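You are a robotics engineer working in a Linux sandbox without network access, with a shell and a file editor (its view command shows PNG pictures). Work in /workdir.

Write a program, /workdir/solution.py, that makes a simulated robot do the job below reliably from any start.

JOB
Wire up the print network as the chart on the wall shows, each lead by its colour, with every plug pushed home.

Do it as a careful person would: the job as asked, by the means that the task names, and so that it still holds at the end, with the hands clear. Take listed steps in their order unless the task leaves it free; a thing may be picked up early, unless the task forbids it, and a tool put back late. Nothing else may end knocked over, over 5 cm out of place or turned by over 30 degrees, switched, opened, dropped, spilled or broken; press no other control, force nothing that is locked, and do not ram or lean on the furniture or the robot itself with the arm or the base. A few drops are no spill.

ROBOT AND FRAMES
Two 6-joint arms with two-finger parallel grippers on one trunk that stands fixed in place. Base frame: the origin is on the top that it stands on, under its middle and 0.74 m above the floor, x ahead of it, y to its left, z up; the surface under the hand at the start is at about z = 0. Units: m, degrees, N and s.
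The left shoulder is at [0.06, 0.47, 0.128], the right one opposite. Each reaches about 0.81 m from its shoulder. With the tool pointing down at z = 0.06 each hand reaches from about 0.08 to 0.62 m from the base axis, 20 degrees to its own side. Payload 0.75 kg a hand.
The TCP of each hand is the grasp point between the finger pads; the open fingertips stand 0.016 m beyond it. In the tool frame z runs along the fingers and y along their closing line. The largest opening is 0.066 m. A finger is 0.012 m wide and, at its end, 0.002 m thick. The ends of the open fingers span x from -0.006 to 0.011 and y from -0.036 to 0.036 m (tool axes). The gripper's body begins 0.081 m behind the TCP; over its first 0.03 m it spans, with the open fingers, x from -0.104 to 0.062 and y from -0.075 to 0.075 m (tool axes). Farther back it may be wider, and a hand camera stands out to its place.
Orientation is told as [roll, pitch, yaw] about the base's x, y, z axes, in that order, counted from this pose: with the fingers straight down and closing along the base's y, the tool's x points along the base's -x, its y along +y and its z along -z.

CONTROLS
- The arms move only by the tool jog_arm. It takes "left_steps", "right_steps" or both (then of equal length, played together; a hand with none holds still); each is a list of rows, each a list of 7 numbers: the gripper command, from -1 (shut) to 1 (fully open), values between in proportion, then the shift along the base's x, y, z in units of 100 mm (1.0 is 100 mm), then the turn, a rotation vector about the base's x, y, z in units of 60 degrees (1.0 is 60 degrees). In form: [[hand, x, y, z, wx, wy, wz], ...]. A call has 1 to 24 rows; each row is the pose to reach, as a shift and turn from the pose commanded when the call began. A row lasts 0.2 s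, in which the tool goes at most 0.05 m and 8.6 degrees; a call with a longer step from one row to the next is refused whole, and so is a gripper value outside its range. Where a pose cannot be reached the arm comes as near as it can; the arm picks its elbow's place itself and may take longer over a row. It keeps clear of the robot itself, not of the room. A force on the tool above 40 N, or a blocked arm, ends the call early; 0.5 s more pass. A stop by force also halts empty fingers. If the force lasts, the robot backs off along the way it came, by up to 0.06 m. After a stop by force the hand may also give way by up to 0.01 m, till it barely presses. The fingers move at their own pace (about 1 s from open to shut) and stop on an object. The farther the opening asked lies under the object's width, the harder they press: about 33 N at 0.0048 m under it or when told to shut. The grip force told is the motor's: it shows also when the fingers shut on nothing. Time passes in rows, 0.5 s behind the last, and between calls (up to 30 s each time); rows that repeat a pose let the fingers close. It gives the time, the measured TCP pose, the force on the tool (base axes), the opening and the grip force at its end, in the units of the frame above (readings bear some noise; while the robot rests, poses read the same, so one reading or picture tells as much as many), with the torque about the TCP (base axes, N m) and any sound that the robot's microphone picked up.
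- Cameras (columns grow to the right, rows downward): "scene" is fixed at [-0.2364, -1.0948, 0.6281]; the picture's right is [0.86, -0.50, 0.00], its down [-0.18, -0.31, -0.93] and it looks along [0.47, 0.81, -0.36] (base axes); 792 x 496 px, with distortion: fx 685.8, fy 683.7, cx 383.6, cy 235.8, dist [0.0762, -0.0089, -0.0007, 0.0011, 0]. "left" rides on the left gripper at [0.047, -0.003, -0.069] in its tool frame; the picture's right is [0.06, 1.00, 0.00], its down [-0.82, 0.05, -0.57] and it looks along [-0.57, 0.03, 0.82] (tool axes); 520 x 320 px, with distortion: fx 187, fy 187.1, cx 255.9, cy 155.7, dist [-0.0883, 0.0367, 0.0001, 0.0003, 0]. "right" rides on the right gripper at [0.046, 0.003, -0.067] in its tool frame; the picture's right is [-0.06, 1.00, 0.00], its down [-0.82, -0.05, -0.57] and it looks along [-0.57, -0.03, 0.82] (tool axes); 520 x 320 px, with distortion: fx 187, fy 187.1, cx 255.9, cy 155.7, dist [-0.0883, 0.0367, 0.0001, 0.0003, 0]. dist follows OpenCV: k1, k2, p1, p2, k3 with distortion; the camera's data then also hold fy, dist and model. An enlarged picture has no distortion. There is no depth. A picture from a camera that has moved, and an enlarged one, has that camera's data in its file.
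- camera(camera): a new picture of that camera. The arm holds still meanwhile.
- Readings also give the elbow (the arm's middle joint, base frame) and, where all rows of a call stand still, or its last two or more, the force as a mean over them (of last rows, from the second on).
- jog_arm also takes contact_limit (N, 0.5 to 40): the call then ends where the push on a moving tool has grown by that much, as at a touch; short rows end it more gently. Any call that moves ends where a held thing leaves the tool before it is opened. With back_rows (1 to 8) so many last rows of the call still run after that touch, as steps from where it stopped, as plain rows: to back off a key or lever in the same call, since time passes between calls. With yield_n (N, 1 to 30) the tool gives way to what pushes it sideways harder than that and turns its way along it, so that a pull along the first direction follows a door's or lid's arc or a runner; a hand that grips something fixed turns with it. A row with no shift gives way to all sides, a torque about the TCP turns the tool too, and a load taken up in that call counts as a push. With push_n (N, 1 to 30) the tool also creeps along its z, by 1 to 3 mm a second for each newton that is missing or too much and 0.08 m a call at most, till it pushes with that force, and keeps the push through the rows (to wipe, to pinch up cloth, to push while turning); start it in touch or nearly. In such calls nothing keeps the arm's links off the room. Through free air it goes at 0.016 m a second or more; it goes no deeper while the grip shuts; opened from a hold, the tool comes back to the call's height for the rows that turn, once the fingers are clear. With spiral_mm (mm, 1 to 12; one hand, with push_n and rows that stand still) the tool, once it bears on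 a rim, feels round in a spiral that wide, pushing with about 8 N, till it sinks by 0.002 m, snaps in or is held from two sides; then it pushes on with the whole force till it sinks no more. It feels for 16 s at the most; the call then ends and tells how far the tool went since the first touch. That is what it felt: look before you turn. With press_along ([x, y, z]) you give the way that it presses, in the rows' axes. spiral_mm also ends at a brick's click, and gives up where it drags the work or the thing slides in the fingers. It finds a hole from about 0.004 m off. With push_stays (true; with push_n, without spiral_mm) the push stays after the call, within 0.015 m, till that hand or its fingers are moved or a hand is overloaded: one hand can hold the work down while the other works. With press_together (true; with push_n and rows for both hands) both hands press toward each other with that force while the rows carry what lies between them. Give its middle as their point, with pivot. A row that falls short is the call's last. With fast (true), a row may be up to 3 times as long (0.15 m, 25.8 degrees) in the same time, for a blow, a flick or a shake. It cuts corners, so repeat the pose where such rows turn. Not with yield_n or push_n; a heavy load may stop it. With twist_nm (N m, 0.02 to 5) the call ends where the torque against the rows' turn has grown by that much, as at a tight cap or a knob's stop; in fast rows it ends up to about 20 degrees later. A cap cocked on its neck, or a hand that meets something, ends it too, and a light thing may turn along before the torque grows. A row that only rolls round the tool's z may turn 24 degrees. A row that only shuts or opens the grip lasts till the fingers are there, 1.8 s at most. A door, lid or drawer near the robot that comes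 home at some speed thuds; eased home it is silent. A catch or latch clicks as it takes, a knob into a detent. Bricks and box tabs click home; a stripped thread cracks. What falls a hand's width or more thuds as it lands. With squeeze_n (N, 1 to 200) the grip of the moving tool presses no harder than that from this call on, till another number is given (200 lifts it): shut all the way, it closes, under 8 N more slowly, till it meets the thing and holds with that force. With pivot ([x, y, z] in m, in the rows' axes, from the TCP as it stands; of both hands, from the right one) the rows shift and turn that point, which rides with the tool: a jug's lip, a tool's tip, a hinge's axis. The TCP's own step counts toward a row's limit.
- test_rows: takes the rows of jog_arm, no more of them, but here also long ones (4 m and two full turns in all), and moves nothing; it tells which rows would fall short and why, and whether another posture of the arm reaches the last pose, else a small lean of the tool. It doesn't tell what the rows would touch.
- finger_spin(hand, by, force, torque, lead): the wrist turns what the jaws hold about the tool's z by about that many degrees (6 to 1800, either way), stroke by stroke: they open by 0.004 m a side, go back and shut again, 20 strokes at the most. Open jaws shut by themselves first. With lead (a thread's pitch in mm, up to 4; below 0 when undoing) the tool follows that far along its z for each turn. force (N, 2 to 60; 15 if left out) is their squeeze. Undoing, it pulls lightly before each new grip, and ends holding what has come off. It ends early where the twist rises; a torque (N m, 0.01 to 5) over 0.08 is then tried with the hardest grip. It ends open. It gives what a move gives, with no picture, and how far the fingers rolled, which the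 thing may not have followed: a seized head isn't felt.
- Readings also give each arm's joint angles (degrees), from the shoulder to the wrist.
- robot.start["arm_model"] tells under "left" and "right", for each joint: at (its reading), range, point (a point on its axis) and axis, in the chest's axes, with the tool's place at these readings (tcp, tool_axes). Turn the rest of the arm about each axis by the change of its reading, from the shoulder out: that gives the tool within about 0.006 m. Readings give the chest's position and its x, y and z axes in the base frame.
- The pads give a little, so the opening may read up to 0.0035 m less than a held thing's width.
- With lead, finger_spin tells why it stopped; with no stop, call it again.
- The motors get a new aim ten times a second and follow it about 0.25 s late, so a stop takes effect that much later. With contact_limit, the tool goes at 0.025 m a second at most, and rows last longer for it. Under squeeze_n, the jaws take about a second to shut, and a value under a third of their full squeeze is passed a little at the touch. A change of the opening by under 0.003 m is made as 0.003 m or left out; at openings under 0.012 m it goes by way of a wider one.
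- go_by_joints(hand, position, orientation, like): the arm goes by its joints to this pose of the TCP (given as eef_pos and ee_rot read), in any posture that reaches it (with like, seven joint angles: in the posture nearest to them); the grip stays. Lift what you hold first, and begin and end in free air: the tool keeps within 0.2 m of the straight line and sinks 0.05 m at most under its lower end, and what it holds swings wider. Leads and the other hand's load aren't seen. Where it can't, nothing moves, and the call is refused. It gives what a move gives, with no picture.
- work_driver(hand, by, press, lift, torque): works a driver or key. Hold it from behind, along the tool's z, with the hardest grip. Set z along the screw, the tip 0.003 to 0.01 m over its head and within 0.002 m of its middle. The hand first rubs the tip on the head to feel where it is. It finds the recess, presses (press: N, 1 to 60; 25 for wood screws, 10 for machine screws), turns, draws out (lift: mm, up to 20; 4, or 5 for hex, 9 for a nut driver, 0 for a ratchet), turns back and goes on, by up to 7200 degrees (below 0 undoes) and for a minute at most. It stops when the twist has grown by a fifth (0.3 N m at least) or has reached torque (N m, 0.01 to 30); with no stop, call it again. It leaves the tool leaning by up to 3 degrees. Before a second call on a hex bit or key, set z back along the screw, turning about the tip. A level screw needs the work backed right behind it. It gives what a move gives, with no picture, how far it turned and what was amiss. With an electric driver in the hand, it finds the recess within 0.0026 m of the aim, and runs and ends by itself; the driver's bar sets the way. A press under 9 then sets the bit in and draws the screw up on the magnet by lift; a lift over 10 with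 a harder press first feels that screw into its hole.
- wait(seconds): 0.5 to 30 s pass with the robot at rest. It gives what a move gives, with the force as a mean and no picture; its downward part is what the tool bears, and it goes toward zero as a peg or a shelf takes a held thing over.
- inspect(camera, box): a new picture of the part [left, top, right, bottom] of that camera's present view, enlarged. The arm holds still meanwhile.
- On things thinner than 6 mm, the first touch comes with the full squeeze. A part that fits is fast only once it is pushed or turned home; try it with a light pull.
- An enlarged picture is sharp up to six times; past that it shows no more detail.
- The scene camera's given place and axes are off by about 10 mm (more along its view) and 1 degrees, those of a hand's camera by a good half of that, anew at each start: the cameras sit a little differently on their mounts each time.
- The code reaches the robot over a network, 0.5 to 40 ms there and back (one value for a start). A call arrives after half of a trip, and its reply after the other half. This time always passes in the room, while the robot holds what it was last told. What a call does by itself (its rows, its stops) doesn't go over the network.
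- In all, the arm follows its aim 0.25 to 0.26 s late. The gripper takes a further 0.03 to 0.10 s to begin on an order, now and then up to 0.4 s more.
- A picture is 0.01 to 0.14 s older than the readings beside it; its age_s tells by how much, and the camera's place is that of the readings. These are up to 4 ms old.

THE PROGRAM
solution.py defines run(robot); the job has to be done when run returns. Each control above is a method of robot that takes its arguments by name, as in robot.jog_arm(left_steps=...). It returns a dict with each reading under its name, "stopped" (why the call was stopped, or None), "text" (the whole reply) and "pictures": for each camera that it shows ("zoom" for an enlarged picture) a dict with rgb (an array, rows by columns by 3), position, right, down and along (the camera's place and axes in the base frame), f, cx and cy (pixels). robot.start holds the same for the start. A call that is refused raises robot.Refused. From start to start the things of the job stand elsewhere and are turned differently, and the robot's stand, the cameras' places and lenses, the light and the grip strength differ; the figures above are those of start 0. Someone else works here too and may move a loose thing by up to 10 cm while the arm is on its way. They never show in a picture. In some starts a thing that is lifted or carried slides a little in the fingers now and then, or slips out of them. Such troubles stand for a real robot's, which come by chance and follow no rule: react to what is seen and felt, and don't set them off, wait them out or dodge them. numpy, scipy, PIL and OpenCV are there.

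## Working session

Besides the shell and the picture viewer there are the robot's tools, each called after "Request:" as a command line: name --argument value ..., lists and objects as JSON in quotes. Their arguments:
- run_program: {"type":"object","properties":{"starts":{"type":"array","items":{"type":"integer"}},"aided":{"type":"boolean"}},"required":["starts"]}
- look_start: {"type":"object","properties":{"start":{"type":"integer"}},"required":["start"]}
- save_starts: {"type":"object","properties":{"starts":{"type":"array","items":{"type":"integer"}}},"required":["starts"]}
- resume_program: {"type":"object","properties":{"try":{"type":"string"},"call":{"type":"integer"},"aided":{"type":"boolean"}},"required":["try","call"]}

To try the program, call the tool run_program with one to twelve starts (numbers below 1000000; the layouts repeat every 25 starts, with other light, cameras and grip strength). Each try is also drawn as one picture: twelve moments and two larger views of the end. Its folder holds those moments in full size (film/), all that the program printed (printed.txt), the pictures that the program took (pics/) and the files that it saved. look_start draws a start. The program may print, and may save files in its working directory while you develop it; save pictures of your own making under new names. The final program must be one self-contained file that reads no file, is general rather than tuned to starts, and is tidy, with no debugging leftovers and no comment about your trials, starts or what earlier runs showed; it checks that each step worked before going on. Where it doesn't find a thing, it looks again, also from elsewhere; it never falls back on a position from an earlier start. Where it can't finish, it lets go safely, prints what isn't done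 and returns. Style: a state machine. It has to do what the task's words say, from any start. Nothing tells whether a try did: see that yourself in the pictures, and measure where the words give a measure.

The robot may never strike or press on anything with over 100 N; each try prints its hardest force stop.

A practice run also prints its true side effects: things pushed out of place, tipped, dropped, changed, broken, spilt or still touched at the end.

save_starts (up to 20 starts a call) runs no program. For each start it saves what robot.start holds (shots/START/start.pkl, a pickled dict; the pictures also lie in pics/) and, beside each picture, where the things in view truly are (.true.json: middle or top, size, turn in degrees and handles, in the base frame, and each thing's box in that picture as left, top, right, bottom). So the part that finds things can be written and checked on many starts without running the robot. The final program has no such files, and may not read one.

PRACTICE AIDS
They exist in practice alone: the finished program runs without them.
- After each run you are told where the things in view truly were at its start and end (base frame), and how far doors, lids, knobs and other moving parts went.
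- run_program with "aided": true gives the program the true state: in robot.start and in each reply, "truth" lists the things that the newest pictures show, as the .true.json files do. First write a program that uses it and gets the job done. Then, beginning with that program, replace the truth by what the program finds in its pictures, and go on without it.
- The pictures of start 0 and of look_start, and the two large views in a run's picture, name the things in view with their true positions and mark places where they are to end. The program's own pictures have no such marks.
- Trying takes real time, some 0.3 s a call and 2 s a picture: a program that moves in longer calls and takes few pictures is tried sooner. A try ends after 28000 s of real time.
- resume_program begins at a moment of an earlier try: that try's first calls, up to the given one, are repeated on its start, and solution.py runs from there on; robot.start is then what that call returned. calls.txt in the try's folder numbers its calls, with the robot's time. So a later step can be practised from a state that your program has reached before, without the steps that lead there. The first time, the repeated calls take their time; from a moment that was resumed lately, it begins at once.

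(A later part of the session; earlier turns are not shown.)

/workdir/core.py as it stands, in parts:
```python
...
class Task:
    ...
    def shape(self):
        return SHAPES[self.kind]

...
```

Request:
run_program --starts '[89,92,93,94,95,97,98,99,100,101,102,103]' --aided false

```text
start 89: the program ran to its end; ended at 720 s after 472 calls; force stops 0; side effects: none; picture: runs/064_start89/film.png
truly, at the start (base frame, m): black usb lead middle [0.294, 0.304, 0.003]; black usb plug middle [0.388, 0.375, 0.006], turned -66.0 degrees; black usb plug middle [0.41, 0.326, 0.006], turned -66.0 degrees; blue network lead middle [0.231, 0.211, 0.003]; blue network plug middle [0.348, 0.239, 0.007], turned -90.0 degrees; blue network plug middle [0.348, 0.185, 0.007], turned -90.0 degrees; yellow network lead middle [0.289, 0.114, 0.003]; yellow network plug middle [0.404, 0.15, 0.007], turned -86.0 degrees; yellow network plug middle [0.408, 0.096, 0.007], turned -86.0 degrees; green network lead middle [0.227, 0.023, 0.004]; green network plug middle [0.349, 0.036, 0.007], turned -96.0 degrees; green network plug middle [0.336, -0.018, 0.007], turned -92.0 degrees; grey usb lead middle [0.252, -0.05, 0.004]; grey usb plug middle [0.363, -0.074, 0.006], turned -115.0 degrees; grey usb plug middle [0.35, -0.121, 0.006], turned -116.0 degrees; red power lead middle [0.317, -0.215, 0.003]
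truly, at the end (base frame, m): black usb lead middle [0.337, 0.348, 0.024]; black usb plug middle [0.45, 0.384, 0.046], turned -90.0 degrees; black usb plug middle [0.45, 0.311, 0.046], turned -90.0 degrees; blue network lead middle [0.348, 0.15, 0.027]; blue network plug middle [0.452, 0.251, 0.046], turned -90.0 degrees; blue network plug middle [0.452, 0.047, 0.046], turned -90.0 degrees; yellow network lead middle [0.338, 0.131, 0.021]; yellow network plug middle [0.451, 0.176, 0.046], turned -90.0 degrees; yellow network plug middle [0.451, 0.101, 0.045], turned -90.0 degrees; green network lead middle [0.359, -0.087, 0.026]; green network plug middle [0.451, -0.007, 0.046], turned -90.0 degrees; green network plug middle [0.451, -0.08, 0.045], turned -91.0 degrees; grey usb lead middle [0.354, -0.176, 0.029]; grey usb plug middle [0.449, -0.127, 0.046], turned 91.0 degrees; grey usb plug middle [0.449, -0.243, 0.047], turned 89.0 degrees; red power lead middle [0.347, -0.269, 0.024]
grasp (LABEL PRINTER DC IN): the fingers don't hold the plug

start 92: the program ran to its end; ended at 626 s after 403 calls; force stops 0; side effects: none; picture: runs/064_start92/film.png
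truly, at the start (base frame, m): black usb lead middle [0.321, 0.329, 0.003]; black usb plug middle [0.436, 0.355, 0.006], turned -91.0 degrees; black usb plug middle [0.435, 0.301, 0.006], turned -91.0 degrees; blue network lead middle [0.285, 0.203, 0.003]; blue network plug middle [0.393, 0.254, 0.007], turned -77.0 degrees; blue network plug middle [0.405, 0.202, 0.007], turned -77.0 degrees; yellow network lead middle [0.312, 0.132, 0.003]; yellow network plug middle [0.429, 0.163, 0.007], turned -88.0 degrees; yellow network plug middle [0.43, 0.109, 0.007], turned -88.0 degrees; green network lead middle [0.244, -0.051, 0.003]; green network plug middle [0.331, 0.032, 0.007], turned -59.0 degrees; green network plug middle [0.359, -0.015, 0.007], turned -59.0 degrees; grey usb lead middle [0.265, -0.162, 0.004]; grey usb plug middle [0.356, -0.087, 0.006], turned -63.0 degrees; grey usb plug middle [0.379, -0.136, 0.006], turned -65.0 degrees; red power lead middle [0.226, -0.226, 0.003]
truly, at the end (base frame, m): black usb lead middle [0.337, 0.348, 0.025]; black usb plug middle [0.449, 0.384, 0.046], turned -90.0 degrees; black usb plug middle [0.449, 0.311, 0.046], turned -90.0 degrees; blue network lead middle [0.348, 0.151, 0.027]; blue network plug middle [0.451, 0.251, 0.046], turned -90.0 degrees; blue network plug middle [0.451, 0.047, 0.046], turned -90.0 degrees; yellow network lead middle [0.338, 0.128, 0.021]; yellow network plug middle [0.451, 0.176, 0.045], turned -90.0 degrees; yellow network plug middle [0.451, 0.101, 0.045], turned -90.0 degrees; green network lead middle [0.337, -0.045, 0.023]; green network plug middle [0.451, -0.007, 0.046], turned -90.0 degrees; green network plug middle [0.451, -0.08, 0.045], turned -90.0 degrees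; grey usb lead middle [0.339, -0.187, 0.025]; grey usb plug middle [0.449, -0.126, 0.046], turned -90.0 degrees; grey usb plug middle [0.45, -0.244, 0.046], turned -90.0 degrees; red power lead middle [0.347, -0.272, 0.026]

start 93: the program ran to its end; ended at 647 s after 411 calls; force stops 0; side effects: none; picture: runs/064_start93/film.png
truly, at the start (base frame, m): black usb lead middle [0.278, 0.367, 0.003]; black usb plug middle [0.396, 0.376, 0.006], turned -99.0 degrees; black usb plug middle [0.387, 0.323, 0.006], turned -99.0 degrees; blue network lead middle [0.236, 0.219, 0.004]; blue network plug middle [0.341, 0.274, 0.007], turned -74.0 degrees; blue network plug middle [0.356, 0.222, 0.008], turned -78.0 degrees; yellow network lead middle [0.315, 0.175, 0.003]; yellow network plug middle [0.435, 0.154, 0.007], turned -113.0 degrees; yellow network plug middle [0.411, 0.105, 0.007], turned -113.0 degrees; green network lead middle [0.233, -0.038, 0.004]; green network plug middle [0.337, 0.021, 0.007], turned -70.0 degrees; green network plug middle [0.351, -0.023, 0.007], turned -73.0 degrees; grey usb lead middle [0.265, -0.078, 0.003]; grey usb plug middle [0.384, -0.092, 0.006], turned -107.0 degrees; grey usb plug middle [0.362, -0.142, 0.006], turned -104.0 degrees; red power lead middle [0.323, -0.222, 0.003]
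truly, at the end (base frame, m): black usb lead middle [0.337, 0.348, 0.025]; black usb plug middle [0.45, 0.384, 0.046], turned -90.0 degrees; black usb plug middle [0.45, 0.311, 0.046], turned -90.0 degrees; blue network lead middle [0.348, 0.148, 0.027]; blue network plug middle [0.451, 0.251, 0.046], turned -90.0 degrees; blue network plug middle [0.451, 0.047, 0.046], turned -90.0 degrees; yellow network lead middle [0.337, 0.137, 0.022]; yellow network plug middle [0.451, 0.176, 0.046], turned -90.0 degrees; yellow network plug middle [0.451, 0.101, 0.046], turned -90.0 degrees; green network lead middle [0.337, -0.045, 0.024]; green network plug middle [0.452, -0.007, 0.046], turned -90.0 degrees; green network plug middle [0.451, -0.08, 0.046], turned -90.0 degrees; grey usb lead middle [0.339, -0.185, 0.024]; grey usb plug middle [0.45, -0.126, 0.046], turned -90.0 degrees; grey usb plug middle [0.449, -0.244, 0.046], turned -90.0 degrees; red power lead middle [0.347, -0.268, 0.023]
lift (MODEM OUT): a cord is caught between the fingers

start 94: the program ran to its end; ended at 662 s after 433 calls; force stops 0; side effects: none; picture: runs/064_start94/film.png
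truly, at the start (base frame, m): black usb lead middle [0.277, 0.376, 0.003]; black usb plug middle [0.394, 0.393, 0.006], turned -95.0 degrees; black usb plug middle [0.389, 0.339, 0.006], turned -95.0 degrees; blue network lead middle [0.264, 0.204, 0.003]; blue network plug middle [0.374, 0.251, 0.007], turned -78.0 degrees; blue network plug middle [0.383, 0.199, 0.007], turned -80.0 degrees; yellow network lead middle [0.235, 0.117, 0.003]; yellow network plug middle [0.353, 0.106, 0.007], turned -107.0 degrees; yellow network plug middle [0.345, 0.07, 0.007], turned -107.0 degrees; green network lead middle [0.273, -0.016, 0.003]; green network plug middle [0.393, -0.006, 0.007], turned -98.0 degrees; green network plug middle [0.385, -0.059, 0.007], turned -98.0 degrees; grey usb lead middle [0.276, -0.126, 0.003]; grey usb plug middle [0.391, -0.101, 0.006], turned -91.0 degrees; grey usb plug middle [0.39, -0.155, 0.006], turned -91.0 degrees; red power lead middle [0.169, -0.101, 0.004]
truly, at the end (base frame, m): black usb lead middle [0.337, 0.349, 0.025]; black usb plug middle [0.449, 0.384, 0.046], turned -90.0 degrees; black usb plug middle [0.449, 0.311, 0.046], turned -90.0 degrees; blue network lead middle [0.348, 0.15, 0.026]; blue network plug middle [0.451, 0.251, 0.046], turned -89.0 degrees; blue network plug middle [0.451, 0.047, 0.046], turned -90.0 degrees; yellow network lead middle [0.338, 0.129, 0.021]; yellow network plug middle [0.451, 0.176, 0.046], turned -90.0 degrees; yellow network plug middle [0.451, 0.101, 0.045], turned -90.0 degrees; green network lead middle [0.337, -0.042, 0.023]; green network plug middle [0.451, -0.007, 0.045], turned -90.0 degrees; green network plug middle [0.451, -0.08, 0.046], turned -90.0 degrees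; grey usb lead middle [0.339, -0.185, 0.024]; grey usb plug middle [0.45, -0.126, 0.046], turned -90.0 degrees; grey usb plug middle [0.45, -0.244, 0.046], turned -90.0 degrees; red power lead middle [0.391, -0.302, 0.035]
grasp (POWER DC A): the fingers don't hold the plug

start 95: the program ran to its end; ended at 658 s after 419 calls; force stops 0; side effects: none; picture: runs/064_start95/film.png
truly, at the start (base frame, m): black usb lead middle [0.237, 0.346, 0.003]; black usb plug middle [0.334, 0.414, 0.006], turned -69.0 degrees; black usb plug middle [0.354, 0.363, 0.006], turned -69.0 degrees; blue network lead middle [0.168, 0.222, 0.003]; blue network plug middle [0.266, 0.291, 0.007], turned -68.0 degrees; blue network plug middle [0.287, 0.241, 0.007], turned -68.0 degrees; yellow network lead middle [0.273, 0.212, 0.005]; yellow network plug middle [0.396, 0.207, 0.007], turned -126.0 degrees; yellow network plug middle [0.364, 0.164, 0.007], turned -126.0 degrees; green network lead middle [0.205, 0.055, 0.003]; green network plug middle [0.323, 0.078, 0.007], turned -92.0 degrees; green network plug middle [0.32, 0.024, 0.007], turned -92.0 degrees; grey usb lead middle [0.205, -0.027, 0.003]; grey usb plug middle [0.323, -0.031, 0.006], turned -105.0 degrees; grey usb plug middle [0.309, -0.083, 0.006], turned -105.0 degrees; red power lead middle [0.222, -0.229, 0.004]
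truly, at the end (base frame, m): black usb lead middle [0.287, 0.397, 0.025]; black usb plug middle [0.399, 0.434, 0.046], turned -90.0 degrees; black usb plug middle [0.399, 0.361, 0.046], turned -90.0 degrees; blue network lead middle [0.298, 0.201, 0.026]; blue network plug middle [0.401, 0.301, 0.046], turned -90.0 degrees; blue network plug middle [0.401, 0.097, 0.046], turned -90.0 degrees; yellow network lead middle [0.3, 0.151, 0.023]; yellow network plug middle [0.401, 0.226, 0.046], turned -90.0 degrees; yellow network plug middle [0.401, 0.151, 0.045], turned -90.0 degrees; green network lead middle [0.287, 0.004, 0.024]; green network plug middle [0.401, 0.043, 0.046], turned -90.0 degrees; green network plug middle [0.401, -0.03, 0.046], turned -90.0 degrees; grey usb lead middle [0.289, -0.136, 0.025]; grey usb plug middle [0.399, -0.076, 0.046], turned -90.0 degrees; grey usb plug middle [0.4, -0.194, 0.046], turned -90.0 degrees; red power lead middle [0.297, -0.219, 0.022]
approach (LABEL PRINTER DC IN): the plug is not where it was

start 97: the program ran to its end; ended at 622 s after 404 calls; force stops 0; side effects: none; picture: runs/064_start97/film.png
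truly, at the start (base frame, m): black usb lead middle [0.288, 0.446, 0.003]; black usb plug middle [0.401, 0.414, 0.006], turned -119.0 degrees; black usb plug middle [0.375, 0.367, 0.006], turned -119.0 degrees; blue network lead middle [0.318, 0.246, 0.003]; blue network plug middle [0.438, 0.254, 0.007], turned -100.0 degrees; blue network plug middle [0.429, 0.2, 0.007], turned -100.0 degrees; yellow network lead middle [0.311, 0.048, 0.003]; yellow network plug middle [0.41, 0.117, 0.007], turned -68.0 degrees; yellow network plug middle [0.43, 0.067, 0.007], turned -69.0 degrees; green network lead middle [0.26, 0.009, 0.003]; green network plug middle [0.378, 0.009, 0.008], turned -103.0 degrees; green network plug middle [0.369, -0.041, 0.007], turned -102.0 degrees; grey usb lead middle [0.237, -0.156, 0.004]; grey usb plug middle [0.341, -0.097, 0.006], turned -76.0 degrees; grey usb plug middle [0.354, -0.152, 0.006], turned -72.0 degrees; red power lead middle [0.311, -0.191, 0.003]
truly, at the end (base frame, m): black usb lead middle [0.337, 0.347, 0.025]; black usb plug middle [0.449, 0.384, 0.046], turned -90.0 degrees; black usb plug middle [0.449, 0.311, 0.046], turned -90.0 degrees; blue network lead middle [0.349, 0.15, 0.024]; blue network plug middle [0.452, 0.251, 0.046], turned -90.0 degrees; blue network plug middle [0.452, 0.047, 0.046], turned -90.0 degrees; yellow network lead middle [0.349, 0.111, 0.017]; yellow network plug middle [0.451, 0.176, 0.046], turned -90.0 degrees; yellow network plug middle [0.451, 0.101, 0.045], turned -90.0 degrees; green network lead middle [0.355, 0.0, 0.026]; green network plug middle [0.452, -0.007, 0.046], turned -90.0 degrees; green network plug middle [0.451, -0.08, 0.046], turned -90.0 degrees; grey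 usb lead middle [0.339, -0.185, 0.025]; grey usb plug middle [0.449, -0.126, 0.047], turned -90.0 degrees; grey usb plug middle [0.449, -0.244, 0.046], turned -90.0 degrees; red power lead middle [0.347, -0.27, 0.024]

start 98: the program ran to its end; ended at 632 s after 418 calls; force stops 0; side effects: none; picture: runs/064_start98/film.png
truly, at the start (base frame, m): black usb lead middle [0.262, 0.36, 0.003]; black usb plug middle [0.372, 0.405, 0.006], turned -81.0 degrees; black usb plug middle [0.38, 0.351, 0.006], turned -81.0 degrees; blue network lead middle [0.282, 0.168, 0.003]; blue network plug middle [0.377, 0.241, 0.007], turned -65.0 degrees; blue network plug middle [0.4, 0.192, 0.007], turned -65.0 degrees; yellow network lead middle [0.26, 0.058, 0.003]; yellow network plug middle [0.368, 0.124, 0.007], turned -63.0 degrees; yellow network plug middle [0.372, 0.072, 0.007], turned -67.0 degrees; green network lead middle [0.289, -0.034, 0.003]; green network plug middle [0.4, 0.002, 0.007], turned -83.0 degrees; green network plug middle [0.409, -0.05, 0.007], turned -86.0 degrees; grey usb lead middle [0.249, -0.11, 0.003]; grey usb plug middle [0.364, -0.088, 0.006], turned -92.0 degrees; grey usb plug middle [0.362, -0.142, 0.006], turned -92.0 degrees; red power lead middle [0.297, -0.272, 0.005]
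truly, at the end (base frame, m): black usb lead middle [0.337, 0.346, 0.025]; black usb plug middle [0.449, 0.384, 0.046], turned -90.0 degrees; black usb plug middle [0.449, 0.311, 0.046], turned -90.0 degrees; blue network lead middle [0.348, 0.151, 0.027]; blue network plug middle [0.451, 0.251, 0.046], turned -90.0 degrees; blue network plug middle [0.451, 0.047, 0.046], turned -90.0 degrees; yellow network lead middle [0.339, 0.127, 0.021]; yellow network plug middle [0.451, 0.176, 0.046], turned -90.0 degrees; yellow network plug middle [0.451, 0.101, 0.046], turned -90.0 degrees; green network lead middle [0.337, -0.044, 0.023]; green network plug middle [0.451, -0.007, 0.046], turned -90.0 degrees; green network plug middle [0.451, -0.08, 0.046], turned -90.0 degrees; grey usb lead middle [0.339, -0.186, 0.025]; grey usb plug middle [0.45, -0.126, 0.046], turned -90.0 degrees; grey usb plug middle [0.449, -0.244, 0.046], turned -90.0 degrees; red power lead middle [0.347, -0.268, 0.024]

start 99: the program ran to its end; ended at 612 s after 412 calls; force stops 0; side effects: none; picture: runs/064_start99/film.png
truly, at the start (base frame, m): black usb lead middle [0.295, 0.315, 0.003]; black usb plug middle [0.388, 0.388, 0.006], turned -65.0 degrees; black usb plug middle [0.411, 0.34, 0.006], turned -65.0 degrees; blue network lead middle [0.228, 0.231, 0.003]; blue network plug middle [0.341, 0.272, 0.007], turned -83.0 degrees; blue network plug middle [0.347, 0.219, 0.007], turned -83.0 degrees; yellow network lead middle [0.283, 0.111, 0.003]; yellow network plug middle [0.396, 0.153, 0.007], turned -83.0 degrees; yellow network plug middle [0.402, 0.099, 0.007], turned -83.0 degrees; green network lead middle [0.313, -0.057, 0.004]; green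 network plug middle [0.404, 0.019, 0.007], turned -61.0 degrees; green network plug middle [0.427, -0.02, 0.007], turned -62.0 degrees; grey usb lead middle [0.318, -0.106, 0.003]; grey usb plug middle [0.43, -0.072, 0.006], turned -88.0 degrees; grey usb plug middle [0.435, -0.126, 0.006], turned -85.0 degrees; red power lead middle [0.243, -0.219, 0.004]
truly, at the end (base frame, m): black usb lead middle [0.338, 0.348, 0.025]; black usb plug middle [0.45, 0.384, 0.046], turned -90.0 degrees; black usb plug middle [0.449, 0.311, 0.046], turned -90.0 degrees; blue network lead middle [0.348, 0.148, 0.028]; blue network plug middle [0.452, 0.251, 0.046], turned -90.0 degrees; blue network plug middle [0.451, 0.047, 0.046], turned -90.0 degrees; yellow network lead middle [0.337, 0.136, 0.022]; yellow network plug middle [0.451, 0.176, 0.045], turned -90.0 degrees; yellow network plug middle [0.451, 0.101, 0.046], turned -90.0 degrees; green network lead middle [0.346, -0.075, 0.024]; green network plug middle [0.451, -0.007, 0.046], turned -90.0 degrees; green network plug middle [0.451, -0.08, 0.046], turned -90.0 degrees; grey usb lead middle [0.341, -0.173, 0.024]; grey usb plug middle [0.449, -0.126, 0.046], turned -90.0 degrees; grey usb plug middle [0.449, -0.244, 0.046], turned -90.0 degrees; red power lead middle [0.347, -0.271, 0.023]
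approach (PRINT SERVER LAN): the plug is not where it was

start 100: the program ran to its end; ended at 691 s after 419 calls; force stops 0; side effects: none; picture: runs/064_start100/film.png
truly, at the start (base frame, m): black usb lead middle [0.216, 0.344, 0.003]; black usb plug middle [0.313, 0.411, 0.006], turned -69.0 degrees; black usb plug middle [0.333, 0.36, 0.006], turned -69.0 degrees; blue network lead middle [0.146, 0.187, 0.003]; blue network plug middle [0.263, 0.214, 0.007], turned -90.0 degrees; blue network plug middle [0.263, 0.16, 0.007], turned -90.0 degrees; yellow network lead middle [0.258, 0.095, 0.003]; yellow network plug middle [0.367, 0.146, 0.007], turned -78.0 degrees; yellow network plug middle [0.378, 0.093, 0.007], turned -78.0 degrees; green network lead middle [0.255, -0.026, 0.004]; green network plug middle [0.363, 0.011, 0.007], turned -87.0 degrees; green network plug middle [0.374, -0.015, 0.007], turned -72.0 degrees; grey usb lead middle [0.262, -0.089, 0.003]; grey usb plug middle [0.379, -0.101, 0.006], turned -106.0 degrees; grey usb plug middle [0.362, -0.151, 0.006], turned -109.0 degrees; red power lead middle [0.203, -0.208, 0.003]
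truly, at the end (base frame, m): black usb lead middle [0.287, 0.346, 0.025]; black usb plug middle [0.399, 0.384, 0.047], turned -90.0 degrees; black usb plug middle [0.399, 0.311, 0.046], turned -90.0 degrees; blue network lead middle [0.298, 0.151, 0.028]; blue network plug middle [0.401, 0.251, 0.046], turned -90.0 degrees; blue network plug middle [0.401, 0.047, 0.046], turned -90.0 degrees; yellow network lead middle [0.288, 0.131, 0.022]; yellow network plug middle [0.401, 0.176, 0.046], turned -90.0 degrees; yellow network plug middle [0.401, 0.101, 0.046], turned -90.0 degrees; green network lead middle [0.287, -0.045, 0.023]; green network plug middle [0.401, -0.007, 0.046], turned -90.0 degrees; green network plug middle [0.401, -0.08, 0.045], turned -90.0 degrees; grey usb lead middle [0.289, -0.185, 0.025]; grey usb plug middle [0.399, -0.126, 0.047], turned -90.0 degrees; grey usb plug middle [0.399, -0.244, 0.047], turned -90.0 degrees; red power lead middle [0.297, -0.273, 0.022]

start 101: the program ran to its end; ended at 630 s after 407 calls; force stops 0; side effects: none; picture: runs/064_start101/film.png
truly, at the start (base frame, m): black usb lead middle [0.325, 0.383, 0.003]; black usb plug middle [0.438, 0.419, 0.006], turned -80.0 degrees; black usb plug middle [0.441, 0.366, 0.006], turned -86.0 degrees; blue network lead middle [0.281, 0.275, 0.005]; blue network plug middle [0.398, 0.315, 0.007], turned -77.0 degrees; blue network plug middle [0.395, 0.266, 0.008], turned -80.0 degrees; yellow network lead middle [0.356, 0.277, 0.003]; yellow network plug middle [0.474, 0.257, 0.007], turned -114.0 degrees; yellow network plug middle [0.453, 0.207, 0.007], turned -113.0 degrees; green network lead middle [0.332, 0.127, 0.003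]; green network plug middle [0.445, 0.087, 0.007], turned -123.0 degrees; green network plug middle [0.416, 0.041, 0.007], turned -123.0 degrees; grey usb lead middle [0.257, -0.055, 0.003]; grey usb plug middle [0.374, -0.042, 0.006], turned -97.0 degrees; grey usb plug middle [0.368, -0.095, 0.006], turned -97.0 degrees; red power lead middle [0.294, -0.166, 0.003]
truly, at the end (base frame, m): black usb lead middle [0.387, 0.396, 0.025]; black usb plug middle [0.499, 0.434, 0.047], turned -90.0 degrees; blue network lead middle [0.398, 0.198, 0.027]; blue network plug middle [0.501, 0.301, 0.046], turned -90.0 degrees; blue network plug middle [0.502, 0.097, 0.046], turned -90.0 degrees; yellow network lead middle [0.387, 0.189, 0.022]; yellow network plug middle [0.502, 0.226, 0.046], turned -90.0 degrees; yellow network plug middle [0.501, 0.151, 0.045], turned -90.0 degrees; green network lead middle [0.387, 0.005, 0.023]; green network plug middle [0.501, 0.043, 0.046], turned -90.0 degrees; green network plug middle [0.501, -0.03, 0.046], turned -90.0 degrees; grey usb lead middle [0.389, -0.135, 0.025]; grey usb plug middle [0.499, -0.076, 0.046], turned -90.0 degrees; grey usb plug middle [0.499, -0.194, 0.046], turned -90.0 degrees; red power lead middle [0.397, -0.221, 0.024]; red power plug middle [0.5, -0.122, 0.046], turned -91.0 degrees
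examine (PRINT SERVER LAN): the plug has slid too far in the fingers
approach (COMPUTER LAN): the plug is not where it was

start 102: the program ran to its end; ended at 643 s after 422 calls; force stops 0; side effects: none; picture: runs/064_start102/film.png
truly, at the start (base frame, m): black usb lead middle [0.273, 0.247, 0.003]; black usb plug middle [0.353, 0.333, 0.006], turned -55.0 degrees; black usb plug middle [0.384, 0.29, 0.006], turned -59.0 degrees; blue network lead middle [0.319, 0.197, 0.004]; blue network plug middle [0.434, 0.231, 0.007], turned -84.0 degrees; blue network plug middle [0.436, 0.184, 0.007], turned -85.0 degrees; yellow network lead middle [0.338, 0.119, 0.003]; yellow network plug middle [0.459, 0.117, 0.007], turned -97.0 degrees; yellow network plug middle [0.445, 0.069, 0.007], turned -105.0 degrees; green network lead middle [0.36, -0.03, 0.003]; green network plug middle [0.47, 0.019, 0.007], turned -79.0 degrees; green network plug middle [0.48, -0.034, 0.007], turned -79.0 degrees; grey usb lead middle [0.367, -0.17, 0.003]; grey usb plug middle [0.471, -0.114, 0.006], turned -75.0 degrees; grey usb plug middle [0.485, -0.166, 0.006], turned -75.0 degrees; red power lead middle [0.356, -0.319, 0.005]
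truly, at the end (base frame, m): black usb lead middle [0.387, 0.349, 0.025]; black usb plug middle [0.499, 0.384, 0.046], turned -90.0 degrees; black usb plug middle [0.499, 0.311, 0.046], turned -90.0 degrees; blue network lead middle [0.399, 0.152, 0.024]; blue network plug middle [0.501, 0.251, 0.046], turned -90.0 degrees; blue network plug middle [0.501, 0.048, 0.046], turned -92.0 degrees; yellow network lead middle [0.388, 0.144, 0.023]; yellow network plug middle [0.501, 0.176, 0.046], turned -90.0 degrees; yellow network plug middle [0.501, 0.101, 0.046], turned -90.0 degrees; green network lead middle [0.387, -0.045, 0.024]; green network plug middle [0.502, -0.007, 0.046], turned -90.0 degrees; green network plug middle [0.502, -0.08, 0.046], turned -90.0 degrees; grey usb lead middle [0.39, -0.184, 0.023]; grey usb plug middle [0.5, -0.126, 0.046], turned -90.0 degrees; grey usb plug middle [0.5, -0.244, 0.046], turned -90.0 degrees; red power lead middle [0.397, -0.271, 0.023]

start 103: the program ran to its end; ended at 665 s after 428 calls; force stops 0; side effects: none; picture: runs/064_start103/film.png
truly, at the start (base frame, m): black usb lead middle [0.319, 0.43, 0.003]; black usb plug middle [0.437, 0.438, 0.006], turned -100.0 degrees; black usb plug middle [0.428, 0.385, 0.006], turned -100.0 degrees; blue network lead middle [0.284, 0.231, 0.003]; blue network plug middle [0.381, 0.302, 0.007], turned -67.0 degrees; blue network plug middle [0.402, 0.252, 0.007], turned -67.0 degrees; yellow network lead middle [0.364, 0.172, 0.003]; yellow network plug middle [0.484, 0.186, 0.007], turned -97.0 degrees; yellow network plug middle [0.477, 0.132, 0.007], turned -97.0 degrees; green network lead middle [0.313, 0.068, 0.003]; green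 network plug middle [0.432, 0.087, 0.007], turned -94.0 degrees; green network plug middle [0.428, 0.034, 0.007], turned -94.0 degrees; grey usb lead middle [0.292, -0.097, 0.004]; grey usb plug middle [0.384, -0.02, 0.006], turned -57.0 degrees; grey usb plug middle [0.401, -0.064, 0.006], turned -58.0 degrees; red power lead middle [0.291, -0.16, 0.003]
truly, at the end (base frame, m): black usb lead middle [0.387, 0.399, 0.026]; black usb plug middle [0.499, 0.434, 0.047], turned -90.0 degrees; black usb plug middle [0.499, 0.361, 0.047], turned -90.0 degrees; blue network lead middle [0.398, 0.2, 0.027]; blue network plug middle [0.501, 0.301, 0.046], turned -90.0 degrees; blue network plug middle [0.501, 0.097, 0.046], turned -90.0 degrees; yellow network lead middle [0.389, 0.196, 0.02]; yellow network plug middle [0.501, 0.226, 0.046], turned -90.0 degrees; yellow network plug middle [0.501, 0.151, 0.046], turned -90.0 degrees; green network lead middle [0.387, 0.005, 0.023]; green network plug middle [0.501, 0.043, 0.046], turned -90.0 degrees; green network plug middle [0.501, -0.03, 0.046], turned -90.0 degrees; grey usb lead middle [0.389, -0.136, 0.024]; grey usb plug middle [0.5, -0.076, 0.046], turned -90.0 degrees; grey usb plug middle [0.5, -0.194, 0.046], turned -90.0 degrees; red power lead middle [0.397, -0.217, 0.024]
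examine (PRINT SERVER DC IN): the plug has slid too far in the fingers
```

View /workdir/runs/064_start89/film.png

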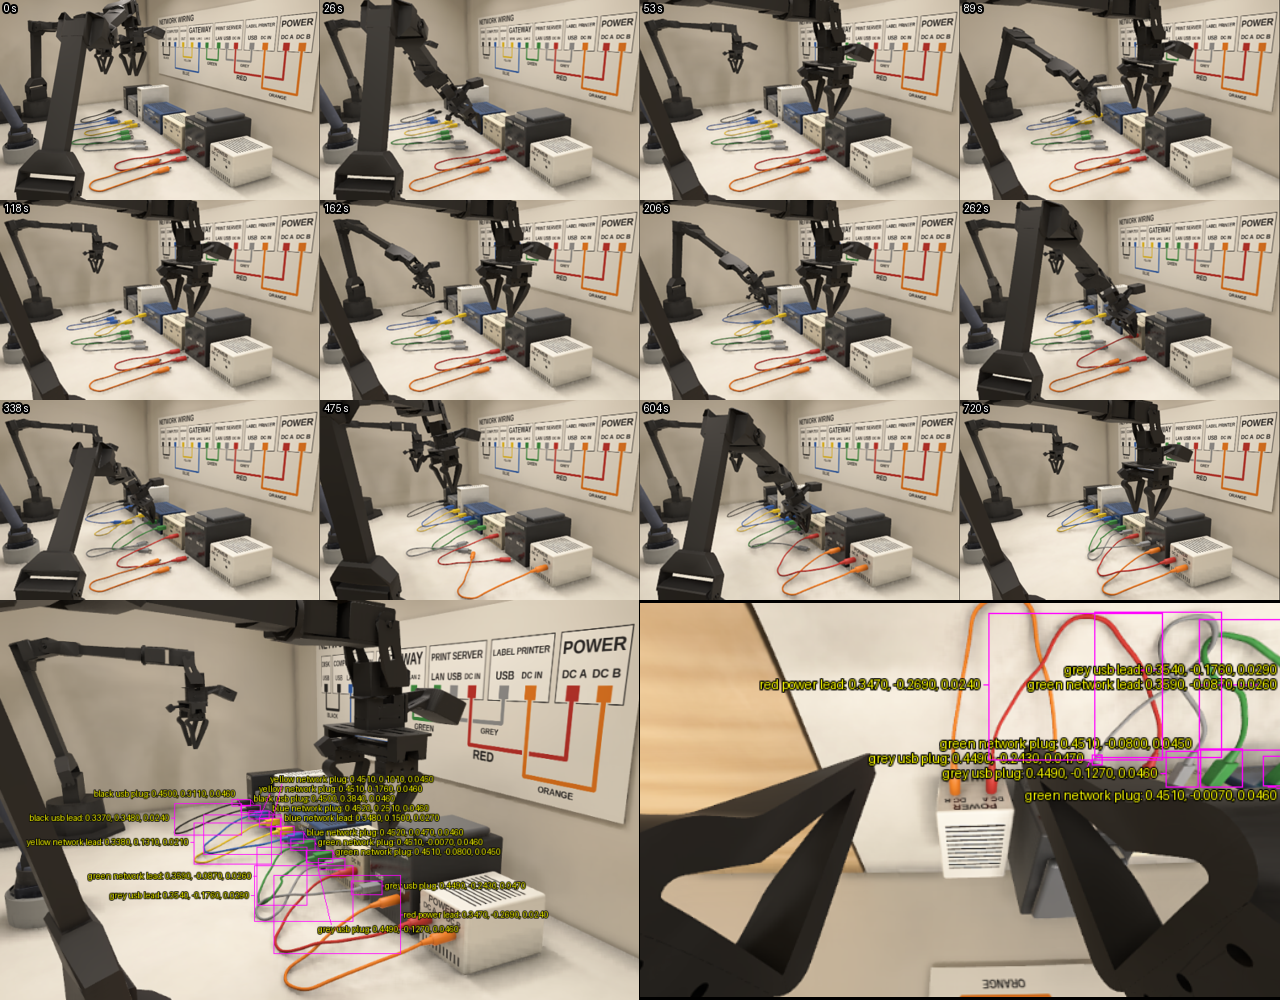

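View /workdir/runs/064_start94/film.png

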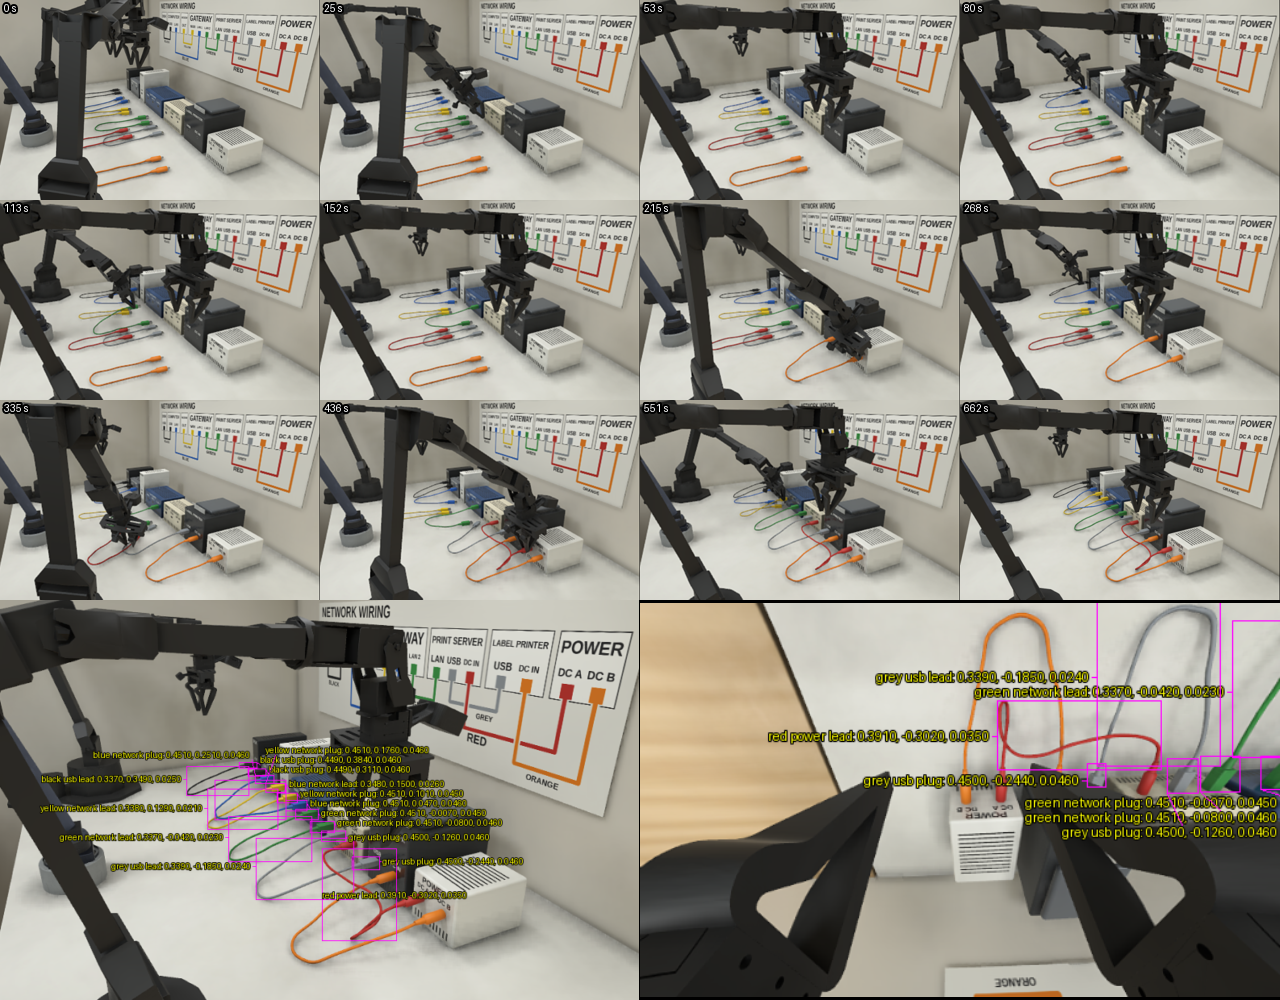

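```bash
cd /workdir && ls runs/064_start89; ls runs/064_start89/pics | wc -l; ls runs/064_start89/pics | tail -14; tail -30 runs/064_start89/calls.txt | cut -c1-200; cat runs/064_start89/printed.txt; grep -c snap runs/064_start*/calls.txt
```

```text
calls.txt
film
film.png
pics
printed.txt
solution.py
210
493_zoom.json
493_zoom.png
496_zoom.json
496_zoom.png
507_zoom.json
507_zoom.png
509_zoom.json
509_zoom.png
512_zoom.json
512_zoom.png
515_zoom.json
515_zoom.png
517_zoom.json
517_zoom.png
443 672.8 s jog_arm
444 672.8 s inspect
445 674.9 s jog_arm
446 677.3 s jog_arm
447 677.3 s inspect
448 678.9 s jog_arm
449 680.2 s jog_arm
450 680.2 s inspect
451 681.1 s jog_arm
452 681.9 s jog_arm
453 682.6 s jog_arm
454 695.1 s jog_arm
455 696.2 s jog_arm
456 696.9 s jog_arm
457 697.9 s jog_arm
458 699.6 s jog_arm
459 702.2 s jog_arm
460 703.9 s jog_arm
461 703.9 s inspect
462 706.3 s jog_arm
463 706.3 s inspect
464 708.6 s jog_arm
465 708.6 s inspect
466 712.8 s jog_arm
467 714.9 s jog_arm
468 715.0 s inspect
469 717.1 s jog_arm
470 717.1 s inspect
471 718.3 s jog_arm
472 719.8 s jog_arm
grasp (LABEL PRINTER DC IN): the fingers don't hold the plug
runs/064_start100/calls.txt:0
runs/064_start101/calls.txt:0
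runs/064_start102/calls.txt:0
runs/064_start103/calls.txt:0
runs/064_start89/calls.txt:0
runs/064_start92/calls.txt:0
runs/064_start93/calls.txt:0
runs/064_start94/calls.txt:0
runs/064_start95/calls.txt:0
runs/064_start97/calls.txt:0
runs/064_start98/calls.txt:0
runs/064_start99/calls.txt:0
```

```bash
cd /workdir && cat > fin.py <<'EOF'
"""fin.py RUN [starts]: rectified top views of the row from each try's closing pictures (plane z = plug top)."""
import sys,glob,json,cv2,numpy as np
run=sys.argv[1]; starts=sys.argv[2:]
rows=[]
for s in starts:
    fs=sorted(glob.glob(f'runs/{run}_start{s}/pics/*_zoom.png'))[-5:]
    ims=[]
    for f in fs:
        im=cv2.imread(f); h,w=im.shape[:2]
        im=cv2.resize(im,(390,int(h*390/w)),interpolation=cv2.INTER_AREA)
        cv2.putText(im,s,(4,16),0,0.6,(0,0,255),2); ims.append(im[:240])
    rows.append(np.hstack([cv2.copyMakeBorder(i,0,240-i.shape[0],0,2,0) for i in ims]))
cv2.imwrite('v/fin.png',np.vstack(rows))
EOF
python3 fin.py 064 89 92 93 94; python3 -c "
import cv2;print(cv2.imread('/workdir/runs/064_start89/pics/517_zoom.png').shape)"; cat runs/064_start89/pics/517_zoom.json
```

```text
(321, 520, 3)
{"position": [0.3869, -0.3909, 0.2339], "right": [0.0749, 0.9936, 0.0853], "down": [0.7437, -0.1127, 0.659], "along": [0.6644, 0.0141, -0.7473], "f": 354.3, "cx": 262.8, "cy": 311.9, "age_s": 0.107}
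```

View /workdir/v/fin.png

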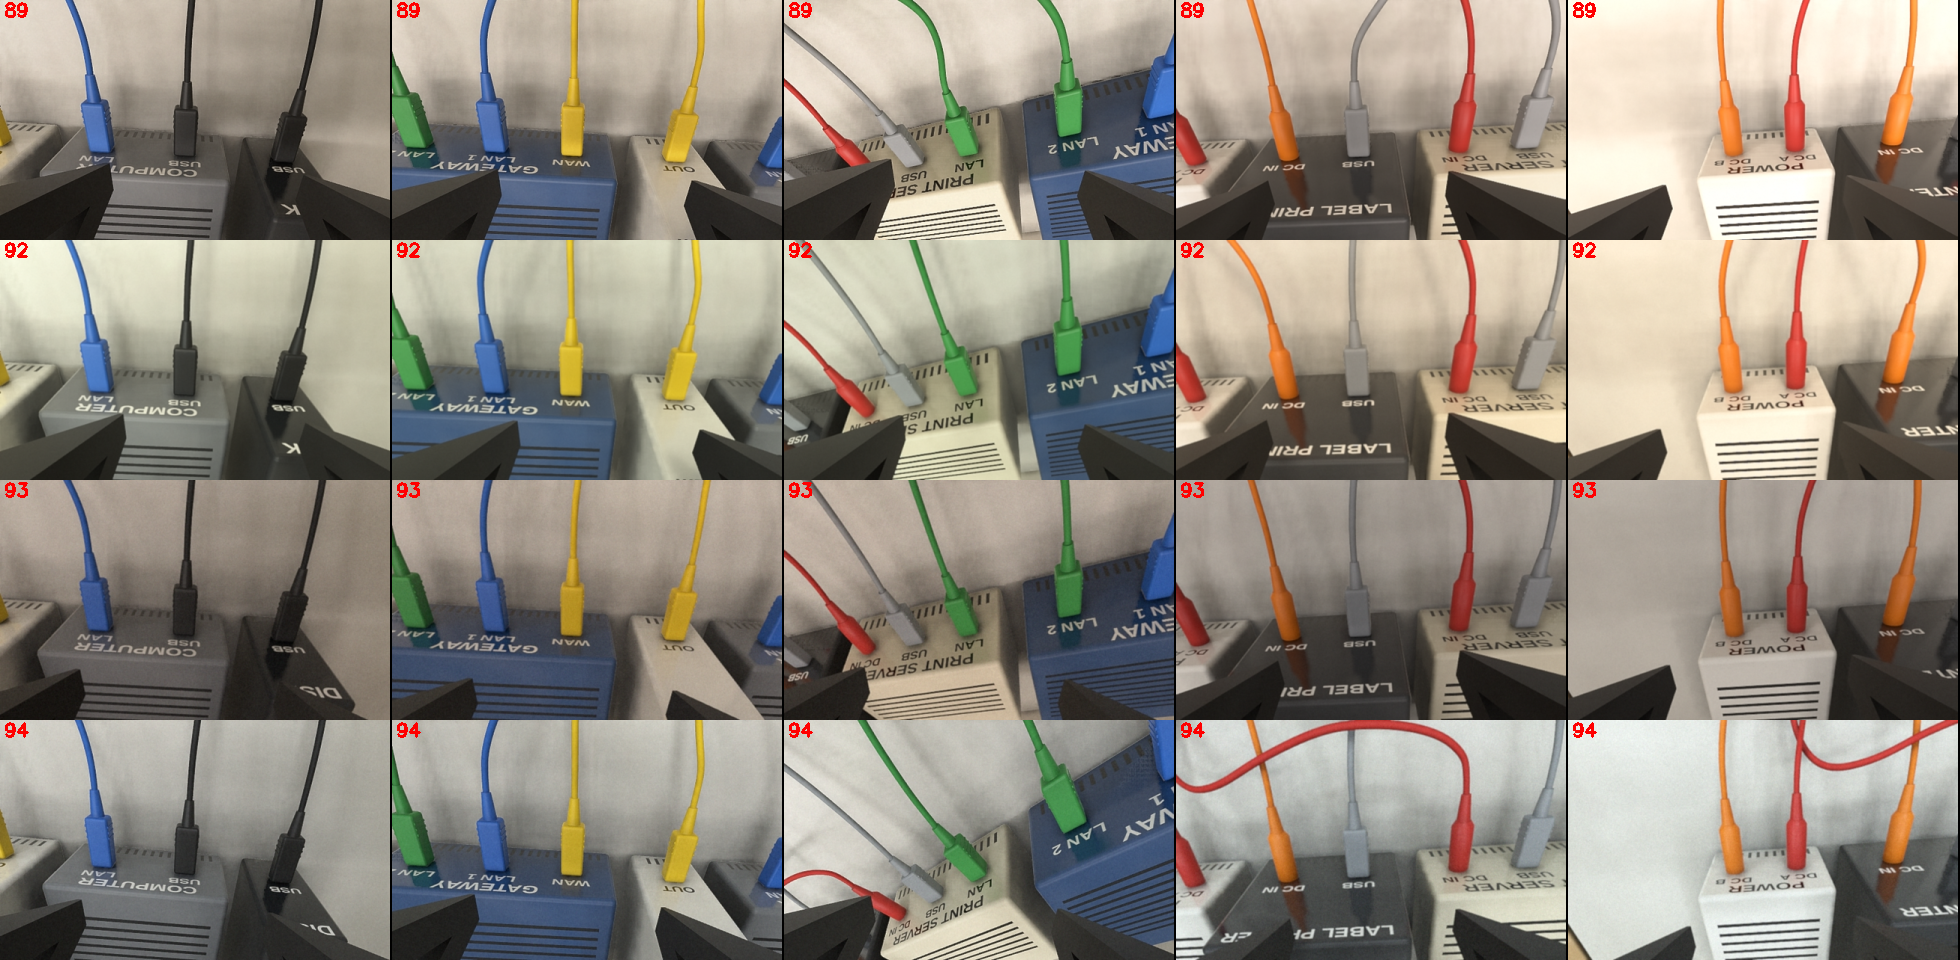

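```bash
cd /workdir && python3 fin.py 064 95 97 98 99 && cp v/fin.png v/fin1.png && python3 fin.py 064 100 101 102 103 && cp v/fin.png v/fin2.png; grep -l "Not done" runs/064_*/printed.txt
```

```text
(no output)
```

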